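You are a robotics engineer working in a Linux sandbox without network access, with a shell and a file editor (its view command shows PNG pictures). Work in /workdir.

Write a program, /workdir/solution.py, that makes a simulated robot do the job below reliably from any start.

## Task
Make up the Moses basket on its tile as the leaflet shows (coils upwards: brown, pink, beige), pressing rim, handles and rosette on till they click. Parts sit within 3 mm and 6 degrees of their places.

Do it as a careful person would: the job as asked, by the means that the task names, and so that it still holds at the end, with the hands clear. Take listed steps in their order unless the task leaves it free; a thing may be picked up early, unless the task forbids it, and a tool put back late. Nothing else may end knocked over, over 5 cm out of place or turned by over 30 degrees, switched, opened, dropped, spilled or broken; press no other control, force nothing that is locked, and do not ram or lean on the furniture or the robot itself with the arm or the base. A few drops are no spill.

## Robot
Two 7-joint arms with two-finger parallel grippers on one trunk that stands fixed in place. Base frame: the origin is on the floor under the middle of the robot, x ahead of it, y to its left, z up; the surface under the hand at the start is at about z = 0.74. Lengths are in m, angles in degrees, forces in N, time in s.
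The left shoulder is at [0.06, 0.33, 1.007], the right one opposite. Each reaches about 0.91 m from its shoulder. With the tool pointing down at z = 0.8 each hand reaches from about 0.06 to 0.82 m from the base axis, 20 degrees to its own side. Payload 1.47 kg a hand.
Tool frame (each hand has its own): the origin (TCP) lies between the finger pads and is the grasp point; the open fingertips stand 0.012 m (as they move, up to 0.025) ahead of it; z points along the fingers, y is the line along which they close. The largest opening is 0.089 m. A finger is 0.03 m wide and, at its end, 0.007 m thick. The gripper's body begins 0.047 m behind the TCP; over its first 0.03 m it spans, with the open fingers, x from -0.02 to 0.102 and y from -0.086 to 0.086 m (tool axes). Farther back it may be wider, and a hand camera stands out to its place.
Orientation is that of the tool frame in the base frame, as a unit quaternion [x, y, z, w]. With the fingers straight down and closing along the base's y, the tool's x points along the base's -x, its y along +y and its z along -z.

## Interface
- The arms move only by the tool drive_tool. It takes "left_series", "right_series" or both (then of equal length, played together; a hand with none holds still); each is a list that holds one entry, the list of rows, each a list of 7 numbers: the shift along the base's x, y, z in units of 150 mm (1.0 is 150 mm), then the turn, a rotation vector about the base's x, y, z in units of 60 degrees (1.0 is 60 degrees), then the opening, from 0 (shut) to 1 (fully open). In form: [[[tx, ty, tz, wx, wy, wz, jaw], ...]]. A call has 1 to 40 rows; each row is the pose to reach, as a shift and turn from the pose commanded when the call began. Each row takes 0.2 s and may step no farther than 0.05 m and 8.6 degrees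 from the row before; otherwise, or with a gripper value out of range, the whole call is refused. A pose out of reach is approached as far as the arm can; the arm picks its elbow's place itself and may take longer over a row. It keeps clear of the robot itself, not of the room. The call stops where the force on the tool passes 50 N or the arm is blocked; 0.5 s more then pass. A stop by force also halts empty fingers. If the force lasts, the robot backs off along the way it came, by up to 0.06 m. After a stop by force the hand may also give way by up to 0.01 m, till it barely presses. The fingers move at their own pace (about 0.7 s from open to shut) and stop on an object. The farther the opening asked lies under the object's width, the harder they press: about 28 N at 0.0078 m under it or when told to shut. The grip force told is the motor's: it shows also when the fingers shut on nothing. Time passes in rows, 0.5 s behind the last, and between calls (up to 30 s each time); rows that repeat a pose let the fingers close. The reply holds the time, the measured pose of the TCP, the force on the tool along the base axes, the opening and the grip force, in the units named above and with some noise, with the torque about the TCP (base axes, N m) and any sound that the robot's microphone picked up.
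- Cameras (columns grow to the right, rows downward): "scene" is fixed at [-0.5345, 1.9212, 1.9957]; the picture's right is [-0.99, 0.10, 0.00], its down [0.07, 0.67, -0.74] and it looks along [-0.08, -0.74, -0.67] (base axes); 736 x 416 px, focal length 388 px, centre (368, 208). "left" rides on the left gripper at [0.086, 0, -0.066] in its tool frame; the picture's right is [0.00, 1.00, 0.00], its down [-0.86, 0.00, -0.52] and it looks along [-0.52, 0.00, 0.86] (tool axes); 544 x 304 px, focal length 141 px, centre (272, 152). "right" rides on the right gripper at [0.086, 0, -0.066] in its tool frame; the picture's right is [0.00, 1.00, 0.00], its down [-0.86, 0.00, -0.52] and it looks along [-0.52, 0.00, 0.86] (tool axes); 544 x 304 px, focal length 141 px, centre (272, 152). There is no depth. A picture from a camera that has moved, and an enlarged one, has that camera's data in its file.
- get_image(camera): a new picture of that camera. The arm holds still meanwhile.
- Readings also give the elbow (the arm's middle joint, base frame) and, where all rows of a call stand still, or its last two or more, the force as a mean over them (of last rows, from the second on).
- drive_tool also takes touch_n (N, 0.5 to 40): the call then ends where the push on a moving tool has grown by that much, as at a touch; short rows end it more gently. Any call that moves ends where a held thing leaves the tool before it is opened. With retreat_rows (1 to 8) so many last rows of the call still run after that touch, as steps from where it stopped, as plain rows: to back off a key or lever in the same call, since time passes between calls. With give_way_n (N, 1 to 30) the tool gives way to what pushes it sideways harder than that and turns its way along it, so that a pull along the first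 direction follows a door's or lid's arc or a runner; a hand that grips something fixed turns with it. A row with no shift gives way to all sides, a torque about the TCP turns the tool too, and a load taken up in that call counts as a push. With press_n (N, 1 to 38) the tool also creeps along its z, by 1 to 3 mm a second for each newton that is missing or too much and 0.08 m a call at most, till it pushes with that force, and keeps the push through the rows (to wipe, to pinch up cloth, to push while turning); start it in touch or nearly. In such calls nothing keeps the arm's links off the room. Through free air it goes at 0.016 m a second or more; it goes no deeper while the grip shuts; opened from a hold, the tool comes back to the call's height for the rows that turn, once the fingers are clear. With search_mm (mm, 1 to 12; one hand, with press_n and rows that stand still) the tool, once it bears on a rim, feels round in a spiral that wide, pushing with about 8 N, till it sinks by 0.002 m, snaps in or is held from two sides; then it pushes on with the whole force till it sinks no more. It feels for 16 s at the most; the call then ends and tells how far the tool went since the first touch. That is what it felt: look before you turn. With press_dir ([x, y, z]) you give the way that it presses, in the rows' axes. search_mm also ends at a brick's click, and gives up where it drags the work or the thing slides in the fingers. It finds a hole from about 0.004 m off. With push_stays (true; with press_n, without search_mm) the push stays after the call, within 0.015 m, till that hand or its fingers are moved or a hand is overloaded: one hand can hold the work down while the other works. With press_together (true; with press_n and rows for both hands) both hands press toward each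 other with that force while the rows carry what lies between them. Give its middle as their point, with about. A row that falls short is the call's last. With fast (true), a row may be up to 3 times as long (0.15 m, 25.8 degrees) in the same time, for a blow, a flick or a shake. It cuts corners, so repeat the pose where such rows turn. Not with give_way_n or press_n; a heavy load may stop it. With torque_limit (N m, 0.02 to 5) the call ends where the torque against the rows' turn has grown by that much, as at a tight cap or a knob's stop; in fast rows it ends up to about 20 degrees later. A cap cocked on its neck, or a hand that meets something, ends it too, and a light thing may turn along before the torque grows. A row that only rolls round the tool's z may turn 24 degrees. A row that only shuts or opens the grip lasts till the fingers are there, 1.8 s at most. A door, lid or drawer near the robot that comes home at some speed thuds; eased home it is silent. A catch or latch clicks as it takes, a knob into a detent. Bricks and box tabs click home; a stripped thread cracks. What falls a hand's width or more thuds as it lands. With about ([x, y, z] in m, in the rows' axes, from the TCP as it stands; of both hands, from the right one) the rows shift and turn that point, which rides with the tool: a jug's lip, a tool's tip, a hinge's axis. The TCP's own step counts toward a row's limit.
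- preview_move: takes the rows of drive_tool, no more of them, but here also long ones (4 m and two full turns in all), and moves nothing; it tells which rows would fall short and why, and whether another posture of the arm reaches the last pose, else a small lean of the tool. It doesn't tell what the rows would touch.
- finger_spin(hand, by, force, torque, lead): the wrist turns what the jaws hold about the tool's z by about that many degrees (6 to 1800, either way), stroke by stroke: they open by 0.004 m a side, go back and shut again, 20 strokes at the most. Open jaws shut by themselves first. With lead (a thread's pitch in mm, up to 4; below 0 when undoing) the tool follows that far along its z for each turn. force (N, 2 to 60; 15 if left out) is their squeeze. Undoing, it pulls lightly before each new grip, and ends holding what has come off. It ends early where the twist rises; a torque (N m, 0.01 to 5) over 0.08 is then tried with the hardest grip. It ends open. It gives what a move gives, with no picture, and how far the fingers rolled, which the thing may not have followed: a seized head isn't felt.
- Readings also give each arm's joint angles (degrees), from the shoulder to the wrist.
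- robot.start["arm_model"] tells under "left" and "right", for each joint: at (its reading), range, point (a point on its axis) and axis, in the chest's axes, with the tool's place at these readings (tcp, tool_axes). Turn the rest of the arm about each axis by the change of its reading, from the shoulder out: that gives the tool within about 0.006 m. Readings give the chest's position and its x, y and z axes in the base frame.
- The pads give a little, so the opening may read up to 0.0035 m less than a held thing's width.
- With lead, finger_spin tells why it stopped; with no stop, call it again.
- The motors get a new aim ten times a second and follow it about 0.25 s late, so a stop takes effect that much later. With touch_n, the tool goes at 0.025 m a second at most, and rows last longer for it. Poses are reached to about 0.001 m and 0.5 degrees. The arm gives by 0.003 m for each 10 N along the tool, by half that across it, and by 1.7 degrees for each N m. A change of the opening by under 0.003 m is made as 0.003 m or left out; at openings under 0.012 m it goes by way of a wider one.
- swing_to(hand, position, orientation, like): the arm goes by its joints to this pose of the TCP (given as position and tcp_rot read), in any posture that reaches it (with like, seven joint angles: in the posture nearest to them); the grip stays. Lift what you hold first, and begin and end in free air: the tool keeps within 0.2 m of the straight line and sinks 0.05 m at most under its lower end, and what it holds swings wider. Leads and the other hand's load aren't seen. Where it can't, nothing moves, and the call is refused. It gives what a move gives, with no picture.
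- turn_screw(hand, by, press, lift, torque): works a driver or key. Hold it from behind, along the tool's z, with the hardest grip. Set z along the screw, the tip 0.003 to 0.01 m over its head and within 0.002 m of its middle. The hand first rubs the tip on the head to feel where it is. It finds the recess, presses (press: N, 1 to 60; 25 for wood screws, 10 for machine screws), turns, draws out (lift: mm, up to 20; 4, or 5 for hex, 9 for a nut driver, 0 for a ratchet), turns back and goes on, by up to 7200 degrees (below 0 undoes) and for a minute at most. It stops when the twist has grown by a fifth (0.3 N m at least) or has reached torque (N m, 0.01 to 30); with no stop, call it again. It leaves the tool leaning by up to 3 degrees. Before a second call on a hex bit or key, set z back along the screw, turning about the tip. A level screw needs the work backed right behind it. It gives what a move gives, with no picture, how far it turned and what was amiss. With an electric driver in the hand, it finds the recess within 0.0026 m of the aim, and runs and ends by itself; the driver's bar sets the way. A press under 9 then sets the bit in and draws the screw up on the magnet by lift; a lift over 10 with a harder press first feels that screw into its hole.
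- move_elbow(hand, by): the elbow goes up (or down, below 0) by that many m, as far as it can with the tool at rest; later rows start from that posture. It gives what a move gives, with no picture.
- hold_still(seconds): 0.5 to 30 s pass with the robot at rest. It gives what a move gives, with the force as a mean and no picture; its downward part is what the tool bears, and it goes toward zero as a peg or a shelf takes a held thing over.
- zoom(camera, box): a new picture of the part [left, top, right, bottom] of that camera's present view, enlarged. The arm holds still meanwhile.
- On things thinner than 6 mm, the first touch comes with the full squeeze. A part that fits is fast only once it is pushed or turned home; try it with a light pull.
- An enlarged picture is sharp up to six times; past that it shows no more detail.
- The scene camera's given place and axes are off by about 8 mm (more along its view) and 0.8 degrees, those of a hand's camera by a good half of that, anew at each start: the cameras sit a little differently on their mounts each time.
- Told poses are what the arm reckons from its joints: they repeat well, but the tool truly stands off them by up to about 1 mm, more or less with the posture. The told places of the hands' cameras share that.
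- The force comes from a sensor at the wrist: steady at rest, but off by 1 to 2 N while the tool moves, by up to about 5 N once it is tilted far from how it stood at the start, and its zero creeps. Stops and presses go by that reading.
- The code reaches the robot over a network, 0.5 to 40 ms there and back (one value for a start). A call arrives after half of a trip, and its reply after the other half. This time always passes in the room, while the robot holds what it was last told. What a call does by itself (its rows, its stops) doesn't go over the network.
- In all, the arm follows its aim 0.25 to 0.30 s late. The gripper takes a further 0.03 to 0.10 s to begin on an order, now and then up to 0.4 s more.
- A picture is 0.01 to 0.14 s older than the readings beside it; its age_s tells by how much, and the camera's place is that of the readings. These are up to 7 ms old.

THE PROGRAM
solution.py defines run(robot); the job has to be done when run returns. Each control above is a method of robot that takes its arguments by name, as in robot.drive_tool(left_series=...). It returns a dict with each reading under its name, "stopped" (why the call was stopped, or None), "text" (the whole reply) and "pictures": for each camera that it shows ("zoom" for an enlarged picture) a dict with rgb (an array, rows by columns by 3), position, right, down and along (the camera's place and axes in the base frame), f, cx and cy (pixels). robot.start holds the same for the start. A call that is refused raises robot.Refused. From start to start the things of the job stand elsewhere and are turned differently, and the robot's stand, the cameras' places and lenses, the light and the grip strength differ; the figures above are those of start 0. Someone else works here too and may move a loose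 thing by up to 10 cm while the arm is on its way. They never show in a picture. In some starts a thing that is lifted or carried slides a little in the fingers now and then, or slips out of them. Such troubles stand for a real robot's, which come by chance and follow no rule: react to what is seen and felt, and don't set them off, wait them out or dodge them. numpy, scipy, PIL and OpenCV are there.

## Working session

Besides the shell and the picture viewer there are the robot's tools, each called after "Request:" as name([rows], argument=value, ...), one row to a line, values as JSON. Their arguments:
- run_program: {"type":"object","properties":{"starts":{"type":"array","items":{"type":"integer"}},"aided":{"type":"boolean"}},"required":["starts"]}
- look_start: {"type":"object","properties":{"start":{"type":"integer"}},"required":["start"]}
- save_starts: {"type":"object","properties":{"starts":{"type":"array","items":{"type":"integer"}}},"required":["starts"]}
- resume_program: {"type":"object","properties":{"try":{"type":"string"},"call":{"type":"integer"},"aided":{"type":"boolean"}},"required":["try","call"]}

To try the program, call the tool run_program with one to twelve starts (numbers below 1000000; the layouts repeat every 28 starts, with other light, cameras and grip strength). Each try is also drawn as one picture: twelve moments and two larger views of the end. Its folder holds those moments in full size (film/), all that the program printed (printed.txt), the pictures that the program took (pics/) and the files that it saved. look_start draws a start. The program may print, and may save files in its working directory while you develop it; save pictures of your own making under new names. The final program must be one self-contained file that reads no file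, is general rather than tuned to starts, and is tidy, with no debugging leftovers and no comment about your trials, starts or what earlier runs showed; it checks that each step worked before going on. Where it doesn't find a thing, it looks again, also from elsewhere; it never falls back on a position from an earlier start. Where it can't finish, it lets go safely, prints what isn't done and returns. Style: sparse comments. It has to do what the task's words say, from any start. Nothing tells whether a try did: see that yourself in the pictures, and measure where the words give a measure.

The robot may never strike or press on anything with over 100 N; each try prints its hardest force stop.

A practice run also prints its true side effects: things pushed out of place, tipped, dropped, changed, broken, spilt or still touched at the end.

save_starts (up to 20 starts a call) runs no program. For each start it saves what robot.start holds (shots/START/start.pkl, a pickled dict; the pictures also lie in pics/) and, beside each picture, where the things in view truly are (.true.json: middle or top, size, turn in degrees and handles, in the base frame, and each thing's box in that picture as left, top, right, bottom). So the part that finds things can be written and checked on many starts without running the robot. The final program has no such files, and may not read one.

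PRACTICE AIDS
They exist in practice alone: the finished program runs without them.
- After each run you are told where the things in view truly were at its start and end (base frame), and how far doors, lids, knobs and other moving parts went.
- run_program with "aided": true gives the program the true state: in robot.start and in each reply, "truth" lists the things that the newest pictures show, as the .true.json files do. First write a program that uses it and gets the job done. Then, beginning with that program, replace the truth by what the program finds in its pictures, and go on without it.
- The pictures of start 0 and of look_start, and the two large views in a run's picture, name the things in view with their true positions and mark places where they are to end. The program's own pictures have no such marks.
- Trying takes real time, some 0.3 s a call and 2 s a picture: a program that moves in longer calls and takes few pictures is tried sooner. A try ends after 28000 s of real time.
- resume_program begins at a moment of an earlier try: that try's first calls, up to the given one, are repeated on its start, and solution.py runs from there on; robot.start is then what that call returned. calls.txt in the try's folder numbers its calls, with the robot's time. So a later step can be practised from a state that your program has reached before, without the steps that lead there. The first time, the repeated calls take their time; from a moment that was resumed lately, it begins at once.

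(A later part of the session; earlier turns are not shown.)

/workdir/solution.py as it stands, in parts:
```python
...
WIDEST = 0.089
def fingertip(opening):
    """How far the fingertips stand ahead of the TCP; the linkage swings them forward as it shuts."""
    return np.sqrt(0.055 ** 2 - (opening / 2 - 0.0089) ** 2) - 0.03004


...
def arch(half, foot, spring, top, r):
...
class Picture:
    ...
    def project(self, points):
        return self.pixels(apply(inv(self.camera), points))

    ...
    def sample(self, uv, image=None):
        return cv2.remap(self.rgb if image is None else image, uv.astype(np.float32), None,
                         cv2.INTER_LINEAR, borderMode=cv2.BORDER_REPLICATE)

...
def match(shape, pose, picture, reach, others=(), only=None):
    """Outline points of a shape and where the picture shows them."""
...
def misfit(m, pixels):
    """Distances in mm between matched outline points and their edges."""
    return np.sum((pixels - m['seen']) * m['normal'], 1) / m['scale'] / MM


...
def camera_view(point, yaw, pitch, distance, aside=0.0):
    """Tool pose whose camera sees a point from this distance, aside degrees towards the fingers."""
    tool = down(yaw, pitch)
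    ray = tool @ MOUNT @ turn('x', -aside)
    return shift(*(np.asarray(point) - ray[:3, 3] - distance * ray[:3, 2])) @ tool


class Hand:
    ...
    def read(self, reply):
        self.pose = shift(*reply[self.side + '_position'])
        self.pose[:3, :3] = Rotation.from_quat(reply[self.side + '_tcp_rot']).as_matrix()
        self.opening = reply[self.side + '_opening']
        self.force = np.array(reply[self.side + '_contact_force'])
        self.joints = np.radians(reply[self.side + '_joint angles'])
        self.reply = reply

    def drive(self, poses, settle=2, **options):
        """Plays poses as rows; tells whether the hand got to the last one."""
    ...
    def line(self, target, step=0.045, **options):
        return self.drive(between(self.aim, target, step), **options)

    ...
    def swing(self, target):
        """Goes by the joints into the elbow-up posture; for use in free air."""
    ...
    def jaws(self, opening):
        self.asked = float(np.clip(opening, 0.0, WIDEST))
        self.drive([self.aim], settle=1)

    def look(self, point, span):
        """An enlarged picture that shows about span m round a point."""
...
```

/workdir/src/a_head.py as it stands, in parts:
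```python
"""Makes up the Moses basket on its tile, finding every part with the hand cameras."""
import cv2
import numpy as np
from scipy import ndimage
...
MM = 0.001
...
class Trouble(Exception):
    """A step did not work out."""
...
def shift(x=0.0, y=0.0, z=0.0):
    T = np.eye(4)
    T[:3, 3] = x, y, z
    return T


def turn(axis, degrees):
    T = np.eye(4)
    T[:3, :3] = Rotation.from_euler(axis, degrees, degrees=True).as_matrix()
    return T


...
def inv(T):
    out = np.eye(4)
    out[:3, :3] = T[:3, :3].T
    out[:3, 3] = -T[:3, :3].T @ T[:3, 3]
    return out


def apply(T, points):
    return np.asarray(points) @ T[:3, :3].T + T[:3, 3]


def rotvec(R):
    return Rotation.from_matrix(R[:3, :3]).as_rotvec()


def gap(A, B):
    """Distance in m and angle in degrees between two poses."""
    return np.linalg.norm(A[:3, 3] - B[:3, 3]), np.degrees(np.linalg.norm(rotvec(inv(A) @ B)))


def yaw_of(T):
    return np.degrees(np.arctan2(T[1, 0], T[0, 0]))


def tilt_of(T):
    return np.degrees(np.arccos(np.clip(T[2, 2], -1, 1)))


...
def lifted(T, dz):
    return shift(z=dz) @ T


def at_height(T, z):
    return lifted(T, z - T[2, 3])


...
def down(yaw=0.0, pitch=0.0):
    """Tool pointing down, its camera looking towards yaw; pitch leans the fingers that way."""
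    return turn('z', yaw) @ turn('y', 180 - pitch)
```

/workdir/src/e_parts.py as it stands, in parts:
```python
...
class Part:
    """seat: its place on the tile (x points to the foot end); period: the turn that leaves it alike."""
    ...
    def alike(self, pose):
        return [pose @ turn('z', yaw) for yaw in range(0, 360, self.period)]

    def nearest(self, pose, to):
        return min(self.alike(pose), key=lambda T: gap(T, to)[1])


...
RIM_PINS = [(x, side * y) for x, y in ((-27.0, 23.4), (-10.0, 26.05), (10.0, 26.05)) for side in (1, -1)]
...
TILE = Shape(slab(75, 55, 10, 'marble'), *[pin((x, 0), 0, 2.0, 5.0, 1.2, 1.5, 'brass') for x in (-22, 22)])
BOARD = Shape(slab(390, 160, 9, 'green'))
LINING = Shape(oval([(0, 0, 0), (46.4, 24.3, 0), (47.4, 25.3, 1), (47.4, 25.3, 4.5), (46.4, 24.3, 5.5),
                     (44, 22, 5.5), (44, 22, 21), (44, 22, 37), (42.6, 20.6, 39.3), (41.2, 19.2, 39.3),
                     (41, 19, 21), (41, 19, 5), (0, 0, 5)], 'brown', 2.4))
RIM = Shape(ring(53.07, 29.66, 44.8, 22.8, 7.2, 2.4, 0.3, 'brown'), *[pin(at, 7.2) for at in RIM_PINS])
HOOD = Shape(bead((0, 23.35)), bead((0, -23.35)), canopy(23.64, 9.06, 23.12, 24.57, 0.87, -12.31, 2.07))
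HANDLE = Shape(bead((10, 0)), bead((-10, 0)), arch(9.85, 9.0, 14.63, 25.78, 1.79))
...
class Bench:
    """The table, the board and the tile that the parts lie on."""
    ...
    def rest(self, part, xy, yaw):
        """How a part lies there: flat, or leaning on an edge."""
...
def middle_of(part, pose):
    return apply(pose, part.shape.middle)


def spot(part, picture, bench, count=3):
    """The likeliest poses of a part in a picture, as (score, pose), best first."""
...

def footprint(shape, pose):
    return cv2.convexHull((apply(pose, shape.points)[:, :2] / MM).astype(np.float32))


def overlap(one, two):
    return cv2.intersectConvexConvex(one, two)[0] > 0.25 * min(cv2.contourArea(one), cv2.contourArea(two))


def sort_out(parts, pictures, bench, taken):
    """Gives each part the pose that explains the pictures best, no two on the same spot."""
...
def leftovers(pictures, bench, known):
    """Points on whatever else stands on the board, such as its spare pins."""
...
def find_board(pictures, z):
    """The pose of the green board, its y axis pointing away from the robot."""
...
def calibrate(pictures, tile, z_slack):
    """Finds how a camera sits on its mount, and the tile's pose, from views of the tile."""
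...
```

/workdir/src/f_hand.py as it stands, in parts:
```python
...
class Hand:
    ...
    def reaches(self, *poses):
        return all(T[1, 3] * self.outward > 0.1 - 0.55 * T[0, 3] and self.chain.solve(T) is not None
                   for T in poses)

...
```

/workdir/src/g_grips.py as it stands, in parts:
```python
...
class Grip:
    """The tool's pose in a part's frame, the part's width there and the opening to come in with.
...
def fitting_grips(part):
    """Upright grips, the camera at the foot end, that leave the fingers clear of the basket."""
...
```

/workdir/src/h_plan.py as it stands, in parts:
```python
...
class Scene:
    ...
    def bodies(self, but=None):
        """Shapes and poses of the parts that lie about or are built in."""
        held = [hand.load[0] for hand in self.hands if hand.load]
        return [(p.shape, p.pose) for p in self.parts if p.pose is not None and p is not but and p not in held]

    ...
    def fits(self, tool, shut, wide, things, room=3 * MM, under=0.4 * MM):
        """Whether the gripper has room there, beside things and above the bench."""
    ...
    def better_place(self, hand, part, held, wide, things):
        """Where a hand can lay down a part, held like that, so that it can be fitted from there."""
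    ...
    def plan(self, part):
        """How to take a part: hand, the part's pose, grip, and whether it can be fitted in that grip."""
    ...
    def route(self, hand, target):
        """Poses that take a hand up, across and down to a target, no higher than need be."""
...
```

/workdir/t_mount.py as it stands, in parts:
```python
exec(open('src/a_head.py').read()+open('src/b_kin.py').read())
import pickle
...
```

```bash
cd /workdir && cat > src/i_job.py <<'E'
# ---------------------------------------------------------------- the job

class Lost(Trouble):
    """A part is not where it was thought to be."""


class Job(Scene):
    def __init__(self, robot):
        super().__init__([Hand(robot, 'right'), Hand(robot, 'left')])
        self.rounds = 0

    # ---- moving

    def go(self, hand, target):
        path = self.route(hand, target)
        if path:
            done = hand.drive(path)
        else:
            high = max(target[2, 3], 0.98)
            hand.line(at_height(hand.aim, max(hand.aim[2, 3], 0.98)))
            done = hand.swing(at_height(target, high)) and hand.line(target)
        self.check_hold(hand)
        if not done:
            raise Trouble(f'the {hand.side} arm did not get where it should')

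    def park(self, hand):
        if gap(hand.aim, hand.home)[0] > 0.01:
            hand.asked = WIDEST if hand.aim[2, 3] > 0.9 else hand.asked
            hand.line(at_height(hand.aim, max(hand.aim[2, 3], 0.97)))
            if not hand.swing(hand.home):
                self.go(hand, hand.home)

    def use(self, hand):
        for other in self.hands:
            if other is not hand:
                self.park(other)

    def check_hold(self, hand):
        if hand.load and hand.opening < 0.6 * hand.gripped:
            part, hand.load = hand.load[0], None
            part.pose = None
            raise Lost(f'the {part.name} slipped out')

    # ---- looking

    def overview(self):
        """Pictures of the whole bench, each time from other places."""
        aside = 0.03 * np.array([np.sin(2.4 * self.rounds), np.sin(1.3 * self.rounds)])
        self.rounds += 1
        pictures, rows = [], [0.38, 0.56, 0.73]
        for hand, columns in zip(self.hands[::-1], ((0.31,), (-0.41, -0.06))):
            self.use(hand)
            hand.asked = WIDEST
            hand.line(at_height(hand.aim, max(hand.aim[2, 3], 0.97)))
            for y in columns:
                for x in rows:
                    point = np.r_[np.add((x, y), aside), 0.75]
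                    if hand.swing(camera_view(point, 180, -15, 0.33, -16)):
                        hand.rest()
                        pictures.append((hand, hand.look(point, 0.31)))
                rows.reverse()
        return pictures

    def survey(self, pictures=None):
        """Finds the parts that are still loose."""
        pictures = pictures or [picture for _, picture in self.overview()]
        loose = [part for part in self.parts if not part.placed]
        built = [footprint(part.shape, part.pose) for part in self.parts if part.placed]
        for part, pose in zip(loose, sort_out(loose, pictures, self.bench, built)):
            part.pose = pose
        known = [footprint(*body) for body in self.bodies() + [(TILE, self.bench.tile)]]
        self.clutter = leftovers(pictures, self.bench, known)

    def find_tile(self, pictures, board):
        slab_ = Part('tile', TILE, 'white', (0, 0, 0))
        found = [r for picture in pictures for r in spot(slab_, picture, Bench(board), 1)]
        if not found:
            return None
        return slab_.nearest(max(found, key=lambda r: r[0])[1], board)

    def begin(self):
        """Finds the bench and the parts, and how the cameras sit on their mounts."""
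        for _ in range(3):
            views = self.overview()
            pictures = [picture for _, picture in views]
            board = find_board(pictures, 0.75)
            tile = None if board is None else self.find_tile(pictures, board)
            if tile is not None:
                self.bench = Bench(board, tile)
                if all(self.true_up(hand) for hand in self.hands):
                    break
        else:
            raise Trouble('the tile was not found')
        for hand, picture in views:
            picture.camera = picture.told @ hand.fix
        board = find_board(pictures, self.bench.tile[2, 3] + TILE.low[2])
        board = self.bench.board if board is None else board
        board = fit(BOARD, board, pictures, (5, 5, 0.01, 0.01, 0.01, 1), (8, 5, 3, 2), only=('green',))[0]
        self.bench = Bench(board, self.bench.tile)
        self.survey(pictures)

    def true_up(self, hand):
        """Calibrates a hand's camera on the tile; the first hand also feels how high the tile is."""
        self.use(hand)
        tile, pictures = self.bench.tile, []
        for yaw, pitch, distance, aside in ((270, 0, 0.17, 0), (270, -10, 0.15, -20), (180, -25, 0.16, -6),
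                                            (180, 0, 0.17, 0), (90, -15, 0.28, -16), (90, 0, 0.17, 0)):
            views = [camera_view(tile[:3, 3], yaw + more, pitch + lean, distance, aside)
                     for lean in (0, 15, -15) for more in (0, 30, -30, 60, -60)]
            view = next((T for T in views if hand.reaches(T)), None)
            if view is not None:
                self.go(hand, view)
                pictures.append(hand.look(tile[:3, 3], 0.19))
        if len(pictures) < 3:
            return False
        hand.fix, tile, quality = calibrate(pictures, tile, 5 * MM if hand is self.hands[0] else 0.3 * MM)
        if hand is self.hands[0] and quality > 0.6:
            tile = at_height(tile, self.feel(hand, tile @ shift(0, -0.03) @ down(180)))
            hand.fix, tile, quality = calibrate(pictures, tile, 0.1 * MM)
        if hand is self.hands[0]:
            self.bench.tile = tile
        return quality > 0.6

    def feel(self, hand, place):
        """The height of a surface, by a touch with the fingertips."""
        hand.asked = 0.02
        above = lifted(place, fingertip(hand.asked) + 0.006)
        self.go(hand, lifted(above, 0.05))
        hand.line(above)
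        if hand.line(lifted(above, -0.012), 0.5 * MM, touch_n=3, settle=0):
            raise Trouble('the tile was not felt')
        hand.rest()
        z = hand.pose[2, 3] - fingertip(hand.opening)
        hand.line(lifted(above, 0.06))
        return z

    def refine(self, part, pose, pictures):
        """Fits a loose part's outline; gives the quality and the pose."""
        slack = (3, 3, 0.5, 0.7, 0.7, 8)
        if abs(tilt_of(pose) - tilt_of(part.lying)) > 1 or part.shape is HANDLE or part.shape is HOOD:
            slack = (3, 3, 1.0, 3, 3, 8)
        pose, quality = fit(part.shape, pose, pictures, slack, (4, 2.5, 1.5, 1, 0.8), self.bodies(part))
        if part.shape is RIM:
            pose = max((pose, pose @ turn('z', 180)), key=lambda T: pin_score(T, pictures))
        return quality, pose

    def sight(self, hand, part):
        """Looks for a part about where it was last seen."""
        for span in (2 * part.shape.radius + 0.06, 0.3):
            picture = hand.look(middle_of(part, part.pose), span)
            others = [footprint(*body) for body in self.bodies(part)]
            for score, pose in spot(part, picture, self.bench, 4):
                area = footprint(part.shape, pose)
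                if score < 0.35 or any(overlap(area, other) for other in others):
                    continue
                close = picture if span < 0.3 else hand.look(middle_of(part, pose), 2 * part.shape.radius + 0.06)
                quality, pose = self.refine(part, pose, [close])
                if quality > 0.55:
                    part.pose = pose
                    return close
        raise Lost(f'the {part.name} is not where it was')

    # ---- taking a part

    def take(self, part):
        """Grips and lifts a part; gives the hand and whether the part can be fitted in that grip."""
        picture = None
        for _ in range(5):
            way = self.plan(part)
            if way is None:
                raise Trouble(f'there is no way to grip the {part.name}')
            hand, part.pose, grip, ready = way
            view = lifted(part.pose @ grip.tool, VIEW)
            distance, angle = gap(hand.aim, view)
            if picture is not None and distance < 0.04 and angle < 35:
                break
            self.use(hand)
            hand.asked = WIDEST
            self.go(hand, view)
            picture = self.sight(hand, part)
        else:
            raise Trouble(f'the {part.name} keeps moving')
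        hand.asked = grip.wide
        tool = part.pose @ grip.tool
        back = apply(inv(tool) @ part.pose, part.shape.points)[:, 2]
        back = fingertip(grip.width) - back.min() + 0.012
        hand.line(tool @ shift(z=-back), 0.03)
        pictures = [picture, hand.look(middle_of(part, part.pose), 2 * part.shape.radius + 0.02)]
        quality, pose = self.refine(part, part.pose, pictures[1:])
        if quality < 0.45 or gap(pose, part.pose)[0] > 0.005:
            hand.line(view)
            raise Lost(f'the {part.name} has moved')
        part.pose = part.nearest(self.refine(part, pose, pictures)[1], part.pose)
        tool = part.pose @ grip.tool
        hand.line(tool @ shift(z=0.006 - back), settle=0)
        if not hand.line(tool, 0.003, touch_n=5):
            hand.line(view)
            raise Lost(f'the fingers met something by the {part.name}')
        self.close(hand, part, grip)
        hand.line(lifted(hand.aim, 0.03), 0.01)
        self.check_hold(hand)
        return hand, ready

    def close(self, hand, part, grip):
        hand.jaws(grip.width + 0.004)
        hand.jaws(grip.width - 0.009)
        if not -0.005 < hand.opening - grip.width < 0.004 or hand.opening < MM:
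            hand.jaws(grip.wide)
            hand.line(hand.aim @ shift(z=-0.05))
            raise Lost(f'the fingers did not shut on the {part.name}')
        held = inv(hand.pose) @ part.pose
        held[1, 3] = inv(grip.tool)[1, 3]
        hand.load, hand.gripped, hand.grip = (part, held), hand.opening, grip

    def gauge(self, hand):
        """Measures how the held part sits in the fingers."""
        part, held = hand.load
        picture = hand.look(middle_of(part, hand.pose @ held), 2 * part.shape.radius + 0.02)
        pose, quality = fit(part.shape, picture.tool @ held, [picture], (2, 0.5, 0.5, 0.7, 2, 2), axes=picture.tool)
        hand.load = part, inv(picture.tool) @ pose
        return quality

    def let_go(self, hand, spare=0.008):
        part, held = hand.load
        part.pose, hand.load = hand.pose @ held, None
        hand.jaws(hand.grip.width + spare)

    def lay_down(self, hand):
        """Lays the held part where it can be taken better."""
        self.gauge(hand)
        part, held = hand.load
        pose = self.better_place(hand, part, held, hand.grip.wide, self.things())
        if pose is None:
            raise Trouble(f'there is no room to lay the {part.name} down')
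        tool = pose @ inv(held)
        self.go(hand, lifted(tool, 0.012))
        hand.line(lifted(tool, -0.3 * MM), 0.001, touch_n=3)
        self.check_hold(hand)
        self.let_go(hand)
        part.pose = pose
        hand.line(lifted(tool, 0.06), 0.02)

    def hand_over(self, giver):
        """Passes a handle, taken flat by its beads, to the other hand, which takes it by its arch."""
        taker = next(hand for hand in self.hands if hand is not giver)
        self.gauge(giver)
        part, held = giver.load
        grip, things = fitting_grips(part)[0], self.things()

        def meetings():
            for rise in (0.06, 0.09, 0.13):
                for x, y, yaw in itertools.product((0.40, 0.44, 0.36), (0, 0.08, -0.08), (0, 20, -20)):
                    give = shift(x, y, self.bench.table + rise) @ down(yaw - 90 * giver.outward, 35)
                    for pose in part.alike(give @ held):
                        take = pose @ grip.tool
                        if (giver.reaches(give) and taker.reaches(take, take @ shift(z=-0.08))
                                and self.fits(give, 0.028, 0.04, things, 0.01, 0.01)
                                and self.fits(take, 0.0, 0.02, things, 0.01, 0.01)):
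                            yield give, pose

        give, pose = next(meetings(), (None, None))
        if give is None:
            raise Trouble('there is no room to pass a handle over')
        self.go(giver, give)
        taker.asked = 0.06
        self.go(taker, lifted(pose @ grip.tool @ shift(z=-0.08), 0.1))
        taker.line(pose @ grip.tool @ shift(z=-0.04))
        self.gauge(giver)
        pose = part.nearest(giver.pose @ giver.load[1], pose)
        picture = taker.look(middle_of(part, pose), 0.05)
        taker.asked = grip.wide
        tool = pose @ grip.tool
        taker.line(tool @ shift(z=-0.022))
        taker.line(tool, 0.002, touch_n=4)
        part.pose = pose
        self.close(taker, part, grip)
        self.let_go(giver, 0.012)
        giver.line(giver.aim @ shift(z=-0.05), 0.02)
        giver.look(middle_of(part, pose), 0.06)
        self.park(giver)
        return taker

    # ---- fitting a part

    def follow_tile(self, hand):
        """Measures the tile anew with this hand's camera; what is built on it goes along."""
        tile = self.bench.tile
        picture = hand.look(tile[:3, 3], 0.16)
        others = [(p.shape, p.pose) for p in self.parts if p.placed]
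        if hand.load:
            others.append((hand.load[0].shape, hand.pose @ hand.load[1]))
        pose, quality = fit(TILE, tile, [picture], (3, 3, 0.01, 0.01, 0.01, 2), others=others, only=('marble',))
        if quality < 0.6:
            raise Lost('the tile has moved')
        for part in self.parts:
            if part.placed:
                part.pose = pose @ inv(tile) @ part.pose
        self.bench.tile = pose
        return picture

    def fit_on(self, hand):
        part = hand.load[0]
        entry = 0.0393 - part.seat[2, 3] if part.shape.high[0] > 0.048 or part.bedding else 0.0065
        hover = max(entry, 0.046 - part.seat[2, 3] if part.bedding else 0) + 0.007

        def tool():
            seat = self.seat(part)
            return min((T @ inv(hand.load[1]) for T in part.alike(seat)), key=lambda T: gap(T, seat @ down(180))[1])

        self.go(hand, lifted(tool(), hover + 0.01))
        hand.line(lifted(tool(), hover))
        self.follow_tile(hand)
        self.gauge(hand)
        hand.aim, target = hand.pose, tool()
        hand.line(lifted(target, entry + 0.002), 0.002)
        if part.bedding:
            lowest = self.seat(part)[2, 3] - part.seat[2, 3] + (0.0405 if part.name == 'pillow' else 0.0445)
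            hand.line(at_height(target, lowest + fingertip(hand.opening)), 0.001, touch_n=3)
        else:
            hand.line(lifted(target, -0.002), 0.001, touch_n=4)
            hand.rest()
            self.note('short', (hand.pose[2, 3] - target[2, 3]) / MM)
            if part.click:
                hand.heard = ''
                for force in (12, 24, 36):
                    hand.drive([hand.aim] * 6, press_n=force)
                    self.note('short', (hand.pose[2, 3] - target[2, 3]) / MM)
                    if 'click' in hand.heard:
                        break
                hand.line(at_height(hand.aim, target[2, 3] + 0.5 * MM), 0.002)
        self.check_hold(hand)
        self.let_go(hand)
        hand.line(lifted(hand.aim, 0.045), 0.01)
        part.pose, part.placed = self.seat(part), True
        hand.jaws(WIDEST)
        self.inspect(hand, part)

    def inspect(self, hand, part):
        self.follow_tile(hand)
        picture = hand.look(middle_of(part, part.pose), 2 * part.shape.radius + 0.02)
        others = [(p.shape, p.pose) for p in self.parts if p.placed and p is not part] + [(TILE, self.bench.tile)]
        pose, quality = fit(part.shape, part.pose, [picture], (2, 2, 0.3, 0.5, 0.5, 3), others=others)
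        self.note('seated', part.name, (inv(part.pose) @ pose)[:3, 3] / MM, np.degrees(rotvec(inv(part.pose) @ pose)), quality)
        if part.shape in (LINING, RIM):
            part.pose = pose

    def note(self, *words):
        pass

    def add(self, part):
        for attempt in range(8):
            try:
                if part.pose is None:
                    raise Lost(f'the {part.name} was not found')
                hand, ready = self.take(part)
                if not ready:
                    self.lay_down(hand)
                    continue
                self.fit_on(self.hand_over(hand) if part.shape is HANDLE else hand)
                return
            except Lost as trouble:
                self.note('LOST', trouble)
                if any(hand.load for hand in self.hands):
                    raise
                self.survey()
        raise Trouble(f'the {part.name} could not be fitted')


def run(robot):
    job = Job(robot)
    try:
        job.begin()
        for part in job.parts:
            job.add(part)
    except Trouble as trouble:
        print('Not done:', ', '.join(p.name for p in job.parts if not p.placed), '-', trouble)
    for hand in job.hands:
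        job.park(hand)
E
python - <<'E'
s=open('src/a_head.py').read()
s=s.replace('import cv2\n','import itertools\n\nimport cv2\n')
open('src/a_head.py','w').write(s)
s=open('src/e_parts.py').read()
s=s.replace('''def footprint''','''def pin_score(rim, pictures):
    """How light the pictures are at the tips of the rim's pins that tell its two ends apart."""
    tips = apply(rim, [(x * MM, y * MM, 0.0117) for x, y in RIM_PINS if abs(x) > 20])
    return sum(np.log(p.sample(p.project(tips)[None], cv2.blur(p.rgb, (3, 3))) + 8).sum() for p in pictures)


def footprint''')
open('src/e_parts.py','w').write(s)
E
cat > x_trace.py <<'E'


# ======================= debugging wrappers (not part of the final program)
import pickle,time as _time,traceback as _tb
np.set_printoptions(precision=2,suppress=True,linewidth=220)
_S=dict(n=0,k=0,f=None,clock=0,job=None)
def log(*a):
    if _S['f'] is None:_S['f']=open('log.txt','w')
    print(*a,file=_S['f'],flush=True)
def _p(T): return '(%.1f %.1f %.1f y%.1f t%.1f)'%(*T[:3,3]*1000,yaw_of(T),tilt_of(T))
class _Robot:
    def __init__(s,r):s.r=r;s.start=r.start;s.Refused=r.Refused
    def __getattr__(s,name):
        def call(**k):
            try:r=getattr(s.r,name)(**k)
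            except s.r.Refused as e:log('   REFUSED',name,e);raise
            _S['n']+=1;_S['clock']=r.get('clock',_S['clock'])
            if name!='zoom':
                side=k.get('hand') or ('left' if 'left_series' in k else 'right' if 'right_series' in k else _S.get('side','right'));_S['side']=side
                extra=[l for l in r['text'].split('\n') if l.strip() and not l.startswith(('left_','right_','chest','clock')) and 'joints allow' not in l]
                log('     #%d %.1fs'%(_S['n'],_S['clock']),name[:5],side[0],len(k.get(side+'_series',[[]])[0]),{a:b for a,b in k.items() if 'series' not in a and a not in('hand','position','orientation','like','seconds')} or '',np.array(r[side+'_position'])*1000,'F',np.array(r[side+'_contact_force']),'op %.1f'%(r[side+'_opening']*1000),'STOP '+r['stopped'] if r['stopped'] else '',extra or '')
            return r
        return call
_fit=fit
def fit(shape,pose,pictures,slack,*a,**k):
    T,q=_fit(shape,pose,pictures,slack,*a,**k)
    who=sys._getframe(1).f_code.co_name;D=inv(pose)@T;_S['k']+=1
    log('   fit%03d'%_S['k'],who,_p(T),'d',D[:3,3]*1000,np.degrees(rotvec(D)),'q %.2f'%q)
    if shape is not BOARD:
        p=pictures[-1];im=np.ascontiguousarray(p.rgb[:,:,::-1]).astype('u1');others=a[1] if len(a)>1 else k.get('others',())
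        m=match(shape,T,p,.8*MM,others,k.get('only'))
        if m:
            for u,good in zip(p.project(apply(T,m['points'])),(m['weight']>.2)&(np.abs(misfit(m,p.project(apply(T,m['points']))))<.5)):
                x,y=np.round(u).astype(int);im[y,x]=(0,255,255) if good else (0,0,255)
        cv2.putText(im,'%d %s q%.2f'%(_S['k'],who,q),(4,16),0,.5,(255,255,255))
        _S.setdefault('ims',{})[_S['k']]=cv2.imencode('.jpg',im,[1,92])[1]
        _S.setdefault('fits',{})[_S['k']]=dict(who=who,pose=pose,T=T,q=q,name=_S.get('part'),pics=[p.n for p in pictures])
    return T,q
import sys
def _wrap(cls,name,show=None):
    f=getattr(cls,name)
    def g(self,*a,**k):
        if name=='add':_S['part']=a[0].name
        if not show:log(('== ' if name=='add' else '  ')+name,*[getattr(x,'name',getattr(x,'side','')) for x in a],'#%d'%_S['n'])
        r=f(self,*a,**k)
        if show:show(self,r,*a)
        return r
    setattr(cls,name,g)
for _n in('add','take','lay_down','hand_over','fit_on','true_up','overview'):_wrap(Job,_n)
_wrap(Job,'plan',lambda s,r,p:log('   plan',p.name,_p(p.pose),r and (r[0].side,'pitch',r[2].pitch,'width %.1f'%(r[2].width*1000),r[3])))
_wrap(Job,'survey',lambda s,r,*a:log('  survey',*['%s %s;'%(p.name,'NONE' if p.pose is None else _p(p.pose)) for p in s.parts if not p.placed],'clutter',len(s.clutter)))
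_wrap(Job,'route',lambda s,r,*a:r is None and log('   NO ROUTE',_p(a[0].aim),_p(a[1])))
_wrap(Job,'gauge',lambda s,r,h,*a:h.load and log('   held off by',(h.load[1]@h.grip.tool)[:3,3]*1000,np.degrees(rotvec(h.load[1]@h.grip.tool))))
def _keep(s,p,*a):
    p.n=_S['n'];_S.setdefault('pics',{})[p.n]=dict(p.__dict__,rgb=None,side=s.side)
_wrap(Hand,'look',_keep)
Job.note=lambda s,*w:log('  NOTE',*w)
_init=Job.__init__
def _i(s,r):_init(s,r);_S['job']=s
Job.__init__=_i
_run=run
def run(robot):
    t=_time.process_time()
    try:_run(_Robot(robot))
    except Exception:log(_tb.format_exc());print(_tb.format_exc()[-600:])
    j=_S['job'];log('END cpu %.0f'%(_time.process_time()-t),'clock',_S['clock'],'calls',_S['n'])
    pickle.dump(dict(ims=_S.get('ims'),fits=_S.get('fits'),pics=_S.get('pics'),fix={h.side:h.fix for h in j.hands},bench=j.bench and (j.bench.board,j.bench.tile),poses={p.name:p.pose for p in j.parts}),open('dbg.pkl','wb'))
E
cat > mk.sh <<'E'
#!/bin/bash
cd /workdir; cat src/[a-z]*.py > solution.py
[ "$1" = final ] || cat x_trace.py >> solution.py
python -c "import ast;ast.parse(open('solution.py').read())"
E
chmod +x mk.sh; ./mk.sh; python -m pyflakes solution.py 2>&1 | head
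```

```text
python3.13: No module named pyflakes
```

Request:
run_program(starts=[17])

```text
start 17: the program ran to its end; ended at 760 s after 412 calls; force stops 0; side effects: none; picture: runs/013_start17/film.png
truly, at the start (base frame, m): hessian lining middle [0.52, 0.118, 0.768], turned 144.0 degrees; brown twine coil middle [0.451, -0.331, 0.75], turned -169.0 degrees; pink twine coil middle [0.625, 0.145, 0.753], turned -90.0 degrees; beige twine coil middle [0.62, -0.205, 0.753], turned -90.0 degrees; oval mattress middle [0.724, 0.092, 0.758], turned -127.0 degrees; tiny pillow middle [0.668, 0.334, 0.754], turned -179.0 degrees; gingham quilt middle [0.726, -0.236, 0.753], turned -5.0 degrees; gingham hood middle [0.707, -0.352, 0.765], turned -61.0 degrees; pinned rim middle [0.67, -0.03, 0.756], turned -90.0 degrees; twine handle middle [0.386, 0.013, 0.743], turned -36.0 degrees; twine handle middle [0.527, -0.129, 0.752], turned 140.0 degrees; small marble tile middle [0.55, -0.03, 0.756], turned -90.0 degrees; green project board middle [0.635, -0.03, 0.747], turned -90.0 degrees
truly, at the end (base frame, m): hessian lining middle [0.525, 0.124, 0.768], turned 144.0 degrees; brown twine coil middle [0.451, -0.331, 0.75], turned -169.0 degrees; pink twine coil middle [0.625, 0.145, 0.753], turned -90.0 degrees; beige twine coil middle [0.62, -0.205, 0.753], turned -90.0 degrees; oval mattress middle [0.724, 0.092, 0.758], turned -127.0 degrees; gingham quilt middle [0.726, -0.236, 0.753], turned -5.0 degrees; gingham hood middle [0.707, -0.352, 0.765], turned -61.0 degrees; pinned rim middle [0.67, -0.03, 0.756], turned -90.0 degrees; twine handle middle [0.386, 0.013, 0.743], turned -36.0 degrees; twine handle middle [0.527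, -0.129, 0.752], turned 140.0 degrees
Not done: lining, brown coil, pink coil, beige coil, rim, mattress, quilt, pillow, hood, first handle, second handle, rosette - the lining could not be fitted
```

```bash
cd /workdir && cat > x_fits.py <<'E'
import pickle,sys,cv2,numpy as np,glob
d=pickle.load(open(glob.glob(f'runs/{sys.argv[1]}*/dbg.pkl')[0],'rb'))
ks=[]
for a in sys.argv[2:]:
    ks+=list(range(int(a.split('-')[0]),int(a.split('-')[-1])+1))
ims=[cv2.imdecode(d['ims'][k],1) for k in ks if k in d['ims']]
cols=2 if len(ims)<=4 else 3
ims+=[ims[0]*0]*(-len(ims)%cols)
cv2.imwrite('pics/t.png',np.vstack([np.hstack(ims[i:i+cols]) for i in range(0,len(ims),cols)]))
E
grep -v ' swing\| hold_' runs/013_start17/log.txt | cut -c1-330 | head -60
```

```text
  overview #0
     #1 1.3s drive r 3  [ 395.5 -240.3 1042.1] F [ 0.   0.  -0.1] op 88.7  
     #3 5.7s drive l 3  [ 367.5  135.2 1073.9] F [ 0.2 -0.1  0.1] op 88.7  
     #13 16.7s drive l 3  [664.7 310.2 993.8] F [-0.3  0.1  0.3] op 88.7  
     #15 19.9s drive r 3  [ 300.1 -379.7 1079.9] F [0.1 0.1 0. ] op 88.7  
  true_up right #33
     #34 43.1s drive r 18  [551.  -22.5 839.6] F [0.1 0.  0.1] op 88.7  
     #36 45.1s drive r 7  [551.3 -94.  830. ] F [ 0.1  0.1 -0.2] op 88.7  
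     #38 49.4s drive r 18  [501.4 -24.1 823.6] F [ 0.2  0.1 -0.6] op 88.7  
     #40 51.6s drive r 8  [552.3 -23.8 839.5] F [-0.1  0.  -0.1] op 88.7  
     #42 55.8s drive r 18  [550.5  42.1 953.5] F [ 0.1 -0.1  0. ] op 88.7  
     #44 58.0s drive r 8  [551.3 -25.8 839.5] F [0.  0.1 0. ] op 88.7  
     #46 60.5s drive r 5  [519.9 -29.3 838.7] F [ 0.1  0.1 -0.2] op 19.7  
     #47 61.9s drive r 4  [520.6 -29.8 788.7] F [ 0.1  0.1 -0.1] op 19.7  
     #48 65.7s drive r 25 {'touch_n': 3} [520.4 -28.7 783.7] F [0.  0.  0.1] op 19.7 STOP stopped in row 16 (right hand): the force on the tool changed by as much as was asked; the commanded pose now lies on the row's line, as far along as the tool got ["stopped in row 16 (right hand): the force on the tool changed by as much as
     #50 68.1s drive r 4  [519.9 -29.6 848.6] F [ 0.   0.  -0.1] op 19.7  
  true_up left #50
     #51 70.0s drive r 5  [520.2 -29.5 970.1] F [ 0.   0.1 -0.2] op 19.7  
     #53 78.2s drive l 21  [550.2 -27.3 837.8] F [ 0.2 -0.2  0.3] op 88.7  
     #55 80.2s drive l 7  [550.6 -99.3 828.7] F [-0.1 -0.1  0.2] op 88.7  
     #57 84.4s drive l 18  [500.2 -28.7 822.2] F [-0.2  0.   0.3] op 88.7  
     #59 86.6s drive l 8  [551.8 -29.2 837.6] F [ 0.1  0.  -0.1] op 88.7  
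     #61 90.8s drive l 18  [550.4  36.7 952.7] F [ 0.1  0.  -0.1] op 88.7  
     #63 93.0s drive l 8  [550.1 -30.5 838.4] F [ 0.  -0.1 -0.1] op 88.7  
   fit001 begin (635.9 -29.4 748.7 y-90.0 t0.0) d [-2.12 -0.1  -0.  ] [ 0.   -0.    0.05] q 0.90
  survey lining (520.7 119.2 748.7 y142.0 t0.0); brown coil (450.2 -331.0 746.0 y11.1 t6.0); pink coil (625.9 145.2 748.7 y90.0 t0.0); beige coil (620.0 -204.8 748.7 y90.0 t0.0); rim (670.2 -29.6 748.7 y90.0 t0.0); mattress (724.2 92.1 748.7 y53.0 t0.0); quilt (726.6 -235.7 748.7 y0.0 t0.0); pillow (668.2 335.4 748.7 y4.0 t0.0);
== add lining #64
  take lining #64
   plan lining (520.7 119.2 748.7 y142.0 t0.0) ('right', 'pitch', 0.0, 'width 44.0', True)
     #65 122.0s drive l 5  [550.  -30.5 970.3] F [-0.1  0.   0.3] op 88.7  
     #67 130.2s drive r 22  [520.7 119.1 879.8] F [-0.3  0.  -0.3] op 88.7  
   fit002 refine (520.2 119.5 748.8 y143.4 t0.4) d [ 0.94 -0.05  0.02] [-0.41  0.03 -0.56] q 0.90
   plan lining (520.2 119.5 748.8 y143.4 t0.4) ('right', 'pitch', 0.0, 'width 44.0', True)
     #69 131.9s drive r 4  [520.1 119.  823.3] F [-0.1  0.1 -0.2] op 59.8  
   fit003 refine (519.8 119.5 749.0 y143.3 t0.6) d [0.33 0.19 0.28] [ 0.05  0.41 -0.17] q 0.94
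   fit004 refine (520.0 119.5 749.0 y143.3 t0.7) d [-0.19 -0.1  -0.08] [-0.07  0.12  0.06] q 0.92
     #71 133.0s drive r 1  [519.3 119.4 817.5] F [0.1 0.3 0.1] op 59.8  
     #72 136.0s drive r 12 {'touch_n': 5} [519.7 120.  789.9] F [-0.2  0.   0. ] op 59.8  
     #73 137.1s drive r 2  [519.8 120.  789.9] F [-0.2  0.   0. ] op 47.9  
     #74 138.8s drive r 2  [519.9 119.4 790.8] F [-0.1  0.3  0.3] op 36.7  
     #75 140.0s drive r 2  [519.9 119.4 790.8] F [-0.1  0.2  0. ] op 59.5  
     #76 141.4s drive r 4  [519.  119.4 840.4] F [-0.1  0.2 -0.2] op 59.5  
  NOTE LOST the fingers did not shut on the lining
  overview #76
     #77 142.9s drive r 5  [518.7 119.5 970.3] F [-0.1  0.1 -0.2] op 59.5  
     #79 146.7s drive l 3  [ 300.1  450.1 1080.1] F [ 0.2 -0.2  0.3] op 88.7  
     #89 155.4s drive l 3  [685.  338.9 994.1] F [-0.3  0.2  0.5] op 88.7  
     #91 158.7s drive r 3  [ 300.1 -379.5 1079.8] F [-0.2  0.  -0.1] op 88.4  
  survey lining (521.8 119.8 748.7 y144.0 t0.0); brown coil (452.3 -332.3 746.0 y11.1 t6.0); pink coil (626.2 144.8 748.7 y90.0 t0.0); beige coil (620.9 -204.3 748.7 y90.0 t0.0); rim (670.4 -29.5 748.7 y90.0 t0.0); mattress (724.6 93.4 748.7 y53.0 t0.0); quilt (726.0 -236.7 748.7 y-4.0 t0.0); pillow (668.3 335.2 748.7 y0.0 t0.0)
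  take lining #109
   plan lining (521.8 119.8 748.7 y144.0 t0.0) ('right', 'pitch', 0.0, 'width 44.0', True)
     #110 208.1s drive r 24  [521.9 120.2 880.2] F [-0.2  0.3 -0.1] op 88.4  
   fit005 refine (520.9 120.0 748.7 y143.4 t0.4) d [ 0.56 -0.34  0.02] [-0.42 -0.04 -0.63] q 0.88
   plan lining (520.9 120.0 748.7 y143.4 t0.4) ('right', 'pitch', 0.0, 'width 44.0', True)
     #112 209.8s drive r 4  [520.8 119.6 823.6] F [-0.3  0.4 -0.1] op 59.5  
   fit006 refine (520.8 120.0 749.3 y143.4 t0.4) d [0.09 0.07 0.6 ] [0.14 0.38 0.07] q 0.91
   fit007 refine (520.9 120.0 749.2 y143.3 t0.6) d [-0.05 -0.02 -0.11] [-0.02  0.23 -0.11] q 0.90
     #114 210.8s drive r 1  [520.4 120.4 818.2] F [-0.2  0.3 -0.1] op 59.5  
     #115 213.8s drive r 12 {'touch_n': 5} [520.1 120.2 790.3] F [-0.2  0.3  0.2] op 59.5  
     #116 215.0s drive r 2  [520.1 120.2 790.3] F [-0.2  0.3  0.2] op 47.6  
```

View /workdir/runs/013_start17/film.png

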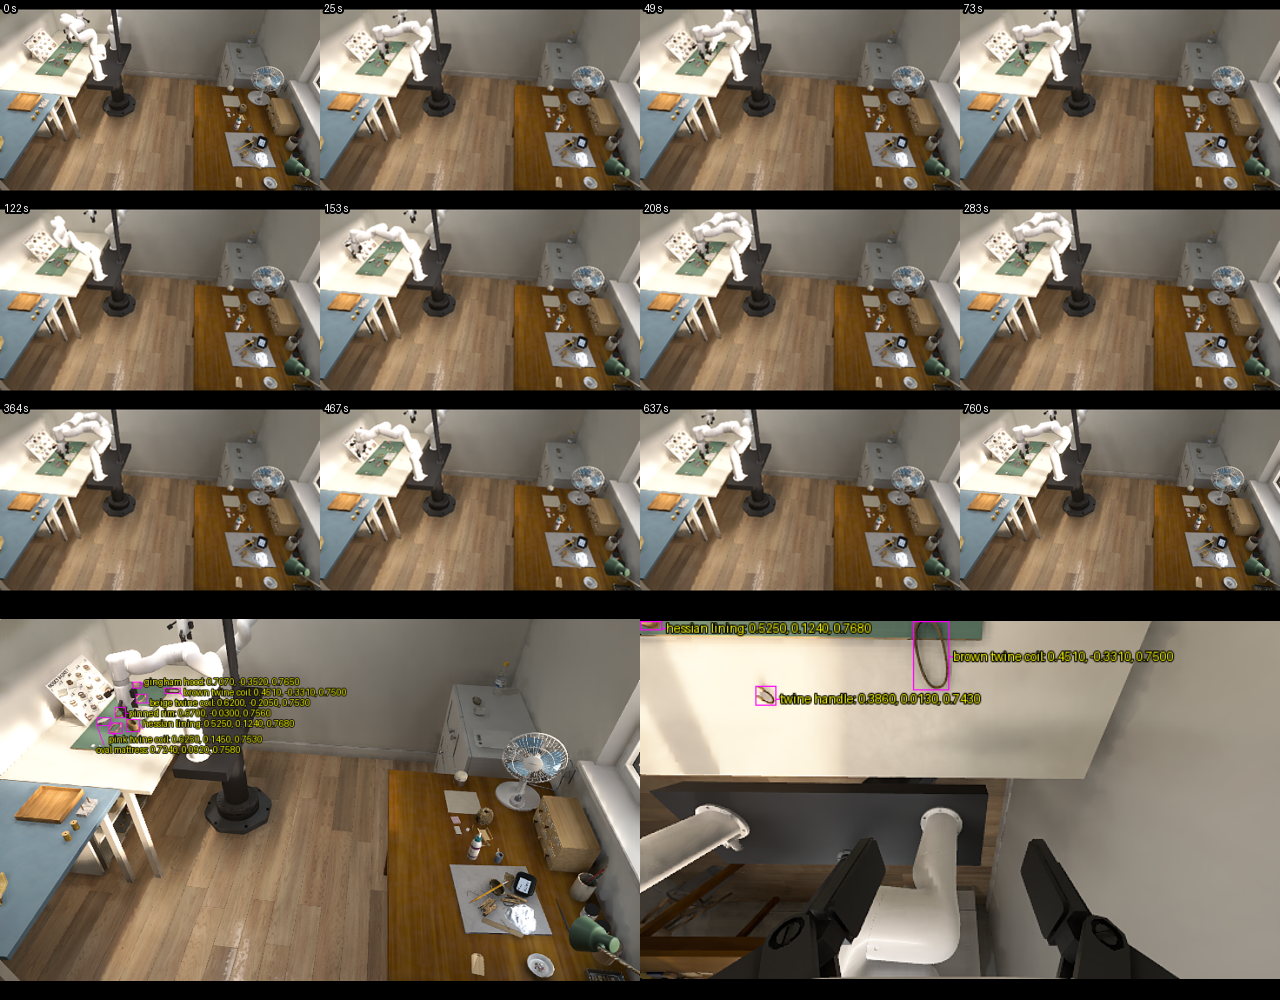

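```bash
cd /workdir && cat > /tmp/exp.py <<'E'

def run(robot):
    h=Hand(robot,'right');h.asked=h.opening
    for w in (48,45,42,39,36,33,30):
        h.jaws(w*MM);h.rest();print(w,h.opening*1000,h.reply['right_grasp_force'],h.force)
        if w in(48,39,30):h.look(h.pose[:3,3],.1)
    h.line(lifted(h.aim,.03));h.look(h.pose[:3,3],.1);print(h.reply['text'])
    h.line(lifted(h.aim,-.029));h.jaws(.06);h.look(h.pose[:3,3],.1)
E
cat src/[a-f]*.py /tmp/exp.py > solution.py
```

```text
(no output)
```

Request:
resume_program(try="013_start17", call=72)

```text
start 17: the program crashed; ended at 138 s after 2 calls; force stops 0; side effects: none; picture: runs/014_start17/film.png
truly, at the start (base frame, m): hessian lining middle [0.52, 0.118, 0.768], turned 144.0 degrees; brown twine coil middle [0.451, -0.331, 0.75], turned -169.0 degrees; pink twine coil middle [0.625, 0.145, 0.753], turned -90.0 degrees; beige twine coil middle [0.62, -0.205, 0.753], turned -90.0 degrees; oval mattress middle [0.724, 0.092, 0.758], turned -127.0 degrees; tiny pillow middle [0.668, 0.334, 0.754], turned -179.0 degrees; gingham quilt middle [0.726, -0.236, 0.753], turned -5.0 degrees; gingham hood middle [0.707, -0.352, 0.765], turned -61.0 degrees; pinned rim middle [0.67, -0.03, 0.756], turned -90.0 degrees; twine handle middle [0.386, 0.013, 0.743], turned -36.0 degrees; twine handle middle [0.527, -0.129, 0.752], turned 140.0 degrees; small marble tile middle [0.55, -0.03, 0.756], turned -90.0 degrees; green project board middle [0.635, -0.03, 0.747], turned -90.0 degrees
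truly, at the end (base frame, m): hessian lining middle [0.52, 0.118, 0.768], turned 144.0 degrees; brown twine coil middle [0.451, -0.331, 0.75], turned -169.0 degrees; pink twine coil middle [0.625, 0.145, 0.753], turned -90.0 degrees; beige twine coil middle [0.62, -0.205, 0.753], turned -90.0 degrees; oval mattress middle [0.724, 0.092, 0.758], turned -127.0 degrees; gingham quilt middle [0.726, -0.236, 0.753], turned -5.0 degrees; gingham hood middle [0.707, -0.352, 0.765], turned -61.0 degrees; pinned rim middle [0.67, -0.03, 0.756], turned -90.0 degrees; twine handle middle [0.386, 0.013, 0.743], turned -36.0 degrees; twine handle middle [0.527, -0.129, 0.752], turned 140.0 degrees; small marble tile middle [0.55, -0.03, 0.756], turned -90.0 degrees; green project board middle [0.635, -0.03, 0.747], turned -90.0 degrees; moses leaflet middle [0.907, -0.067, 0.873], turned -89.0 degrees
48 47.9 0.1 [-0.2  0.1  0. ]
Traceback (most recent call last):
  File "solution.py", line 875, in run
    if w in(48,39,30):h.look(h.pose[:3,3],.1)
                      ~~~~~~^^^^^^^^^^^^^^^^^
  File "solution.py", line 859, in look
    whole = self.robot.start['pictures'][self.side]
            ~~~~~~~~~~~~~~~~~~~~~~~~~~~~^^^^^^^^^^^
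KeyError: 'right'
```

```bash
cd /workdir && python - <<'E'
s=open('x_trace.py').read()
s=s.replace("""'op %.1f'%(r[side+'_opening']*1000),'STOP '+r['stopped'] if r['stopped'] else '',extra or '')""","""'op %.1f/%.0f'%(r[side+'_opening']*1000,r[side+'_grasp_force']),'STOP '+r['stopped'][:34]+r['stopped'][34:].replace('the force on the tool changed by as much as was asked; the commanded pose now lies on the row\\'s line, as far along as the tool got','TOUCH') if r['stopped'] else '',[e for e in extra if not r['stopped'] or r['stopped'] not in e] or '')""")
s=s.replace("            if name!='zoom':","            if name not in('zoom','swing_to') or r['stopped']:")
s=s.replace("""        if name=='add':_S['part']=a[0].name
""","""        if name=='add':_S['part']=a[0].name
        if name in('add','fit_on','hand_over','lay_down'):_check(self,name,a[0])
""")
s=s.replace("import sys\n","""import sys
def _check(j,name,arg):
    st=dict(step=name,arg=getattr(arg,'name',None) or arg.side,part=_S['part'],rounds=j.rounds,bench=(j.bench.board,j.bench.tile),clutter=j.clutter,
      parts=[{k:v for k,v in p.__dict__.items() if k not in('shape','lying','seat','colour','period','click','bedding')} for p in j.parts],
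      hands=[{k:((v[0].name,v[1]) if k=='load' and v else v.__dict__ if k=='grip' else v) for k,v in h.__dict__.items() if k not in('robot','chain','reply','home')} for h in j.hands],
      start={k:v for k,v in _S['start'].items() if k!='pictures'})
    _S.setdefault('checks',{})[_S['n']]=pickle.dumps(st)
def _restore(robot,st):
    now=robot.start;robot.start=_S['start']=dict(st['start'],pictures={s:dict(rgb=np.zeros((304,544,3)),f=140.6,cx=272,cy=152) for s in('left','right')})
    j=Job(robot);j.rounds=st['rounds'];j.bench=Bench(*st['bench']);j.clutter=st['clutter'];_S['part']=st['part']
    for p,d in zip(j.parts,st['parts']):p.__dict__.update(d)
    by={p.name:p for p in j.parts}
    for h,d in zip(j.hands,st['hands']):
        h.__dict__.update(d);by[h.side]=h
        if h.load:h.load=by[h.load[0]],h.load[1]
        if 'grip' in d:h.grip=Grip(0,0,0,10,0);h.grip.__dict__.update(d['grip'])
    return j,by[st['arg']]
def _resume(robot):
    import base64
    st=pickle.loads(base64.b64decode(RESUME[1]));_S['n']=RESUME[0];j,arg=_restore(robot,st)
    if 'experiment' in globals():return experiment(j,arg)
    if st['step']=='hand_over':j.fit_on(j.hand_over(arg))
    elif st['step']!='add':getattr(j,st['step'])(arg)
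    for p in [p for p in j.parts if not p.placed][:RESUME[2]]:j.add(p)
    for h in j.hands:j.park(h)
""")
s=s.replace("    try:_run(_Robot(robot))","    _S['start']=robot.start\n    try:(_resume if 'RESUME' in globals() else _run)(_Robot(robot))")
s=s.replace("pickle.dump(dict(ims","pickle.dump(dict(checks=_S.get('checks'),ims")
open('x_trace.py','w').write(s)
E
cat > mkr.py <<'E'
"""python mkr.py TRY CALL [number of parts] [experiment file]: solution.py that resumes from a checkpoint"""
import sys,glob,pickle,base64,os
os.system('./mk.sh')
d=pickle.load(open(glob.glob(f'runs/{sys.argv[1]}*/dbg.pkl')[0],'rb'));c=int(sys.argv[2])
with open('solution.py','a') as f:
    f.write('\nRESUME=(%d,%r,%d)\n'%(c,base64.b64encode(d['checks'][c]),int(sys.argv[3]) if len(sys.argv)>3 else 99))
    if len(sys.argv)>4:f.write(open(sys.argv[4]).read())
E
cat > /tmp/exp.py <<'E'

def run(robot):
    robot.start['pictures']={s:dict(rgb=np.zeros((304,544,3)),f=140.6,cx=272,cy=152) for s in('left','right')}
    h=Hand(robot,'right');h.asked=h.opening
    for w in (48,45,42,39,36,33,30):
        h.jaws(w*MM);h.rest();print(w,h.opening*1000,h.reply['right_grasp_force'],h.force)
        if w in(48,39,30):h.look(h.pose[:3,3],.1)
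    h.line(lifted(h.aim,.03));h.look(h.pose[:3,3],.1);print(h.reply['text'])
    h.line(lifted(h.aim,-.029));h.jaws(.06);h.look(h.pose[:3,3],.1)
E
cat src/[a-f]*.py /tmp/exp.py > solution.py
```

```text
(no output)
```

Request:
resume_program(try="013_start17", call=72)

```text
start 17: the program ran to its end; ended at 155 s after 22 calls; force stops 0; side effects: none; picture: runs/015_start17/film.png
truly, at the start (base frame, m): hessian lining middle [0.52, 0.118, 0.768], turned 144.0 degrees; brown twine coil middle [0.451, -0.331, 0.75], turned -169.0 degrees; pink twine coil middle [0.625, 0.145, 0.753], turned -90.0 degrees; beige twine coil middle [0.62, -0.205, 0.753], turned -90.0 degrees; oval mattress middle [0.724, 0.092, 0.758], turned -127.0 degrees; tiny pillow middle [0.668, 0.334, 0.754], turned -179.0 degrees; gingham quilt middle [0.726, -0.236, 0.753], turned -5.0 degrees; gingham hood middle [0.707, -0.352, 0.765], turned -61.0 degrees; pinned rim middle [0.67, -0.03, 0.756], turned -90.0 degrees; twine handle middle [0.386, 0.013, 0.743], turned -36.0 degrees; twine handle middle [0.527, -0.129, 0.752], turned 140.0 degrees; small marble tile middle [0.55, -0.03, 0.756], turned -90.0 degrees; green project board middle [0.635, -0.03, 0.747], turned -90.0 degrees
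truly, at the end (base frame, m): hessian lining middle [0.52, 0.119, 0.768], turned 144.0 degrees; brown twine coil middle [0.451, -0.331, 0.75], turned -169.0 degrees; pink twine coil middle [0.625, 0.145, 0.753], turned -90.0 degrees; beige twine coil middle [0.62, -0.205, 0.753], turned -90.0 degrees; oval mattress middle [0.724, 0.092, 0.758], turned -127.0 degrees; tiny pillow middle [0.668, 0.334, 0.754], turned -179.0 degrees; pinned rim middle [0.67, -0.03, 0.756], turned -90.0 degrees; twine handle middle [0.386, 0.013, 0.743], turned -36.0 degrees; twine handle middle [0.527, -0.129, 0.752], turned 140.0 degrees; small marble tile middle [0.55, -0.03, 0.756], turned -90.0 degrees; green project board middle [0.635, -0.03, 0.747], turned -90.0 degrees; moses leaflet middle [0.907, -0.067, 0.873], turned -89.0 degrees
48 47.9 0.1 [-0.2  0.1  0. ]
45 44.900000000000006 0.0 [-0.1  0.1 -0.1]
42 42.8 2.0 [-0.1  0.2  0.3]
39 39.1 4.2 [0.1 0.5 1.9]
36 37.699999999999996 6.2 [-0.5  0.   0.3]
33 36.0 11.1 [1.2 0.  2.5]
30 35.4 15.1 [0.6 0.3 2.6]
clock: 152.4
left_position: [0.3, 0.4503, 1.0802]
left_tcp_rot: [1.0, -0.001, 0.001, 0.001]
left_contact_force: [0.1, 0.2, 0.3]
left_mean force: [0.03, 0.07, 0.31]
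left_ft_torque: [-0.03, 0.03, -0.01]
left_opening: 0.0887
left_grasp_force: 0.0
left_joint angles: [-25.7, -41.1, -0.7, 133.2, -0.3, 87.8, -26.4]
left_elbow: [-0.078, 0.2641, 1.2621]
right_position: [0.5194, 0.1192, 0.8203]
right_tcp_rot: [0.316, 0.949, 0.003, 0.006]
right_contact_force: [-0.1, 0.2, -0.2]
right_mean force: [-0.48, 0.07, 0.06]
right_ft_torque: [-0.03, -0.01, 0.0]
right_opening: 0.0347
right_grasp_force: 15.3
right_joint angles: [28.1, 44.4, 22.9, 80.7, -19.3, 58.0, -88.1]
right_elbow: [0.2621, -0.1989, 1.1819]
right joints allow a turn about the tool's z of: [290.0, -100.0]
chest position: [0.0, 0.0, 1.007]
chest axes: [[1.0, 0.0, 0.0], [0.0, 1.0, 0.0], [0.0, 0.0, 1.0]]
```

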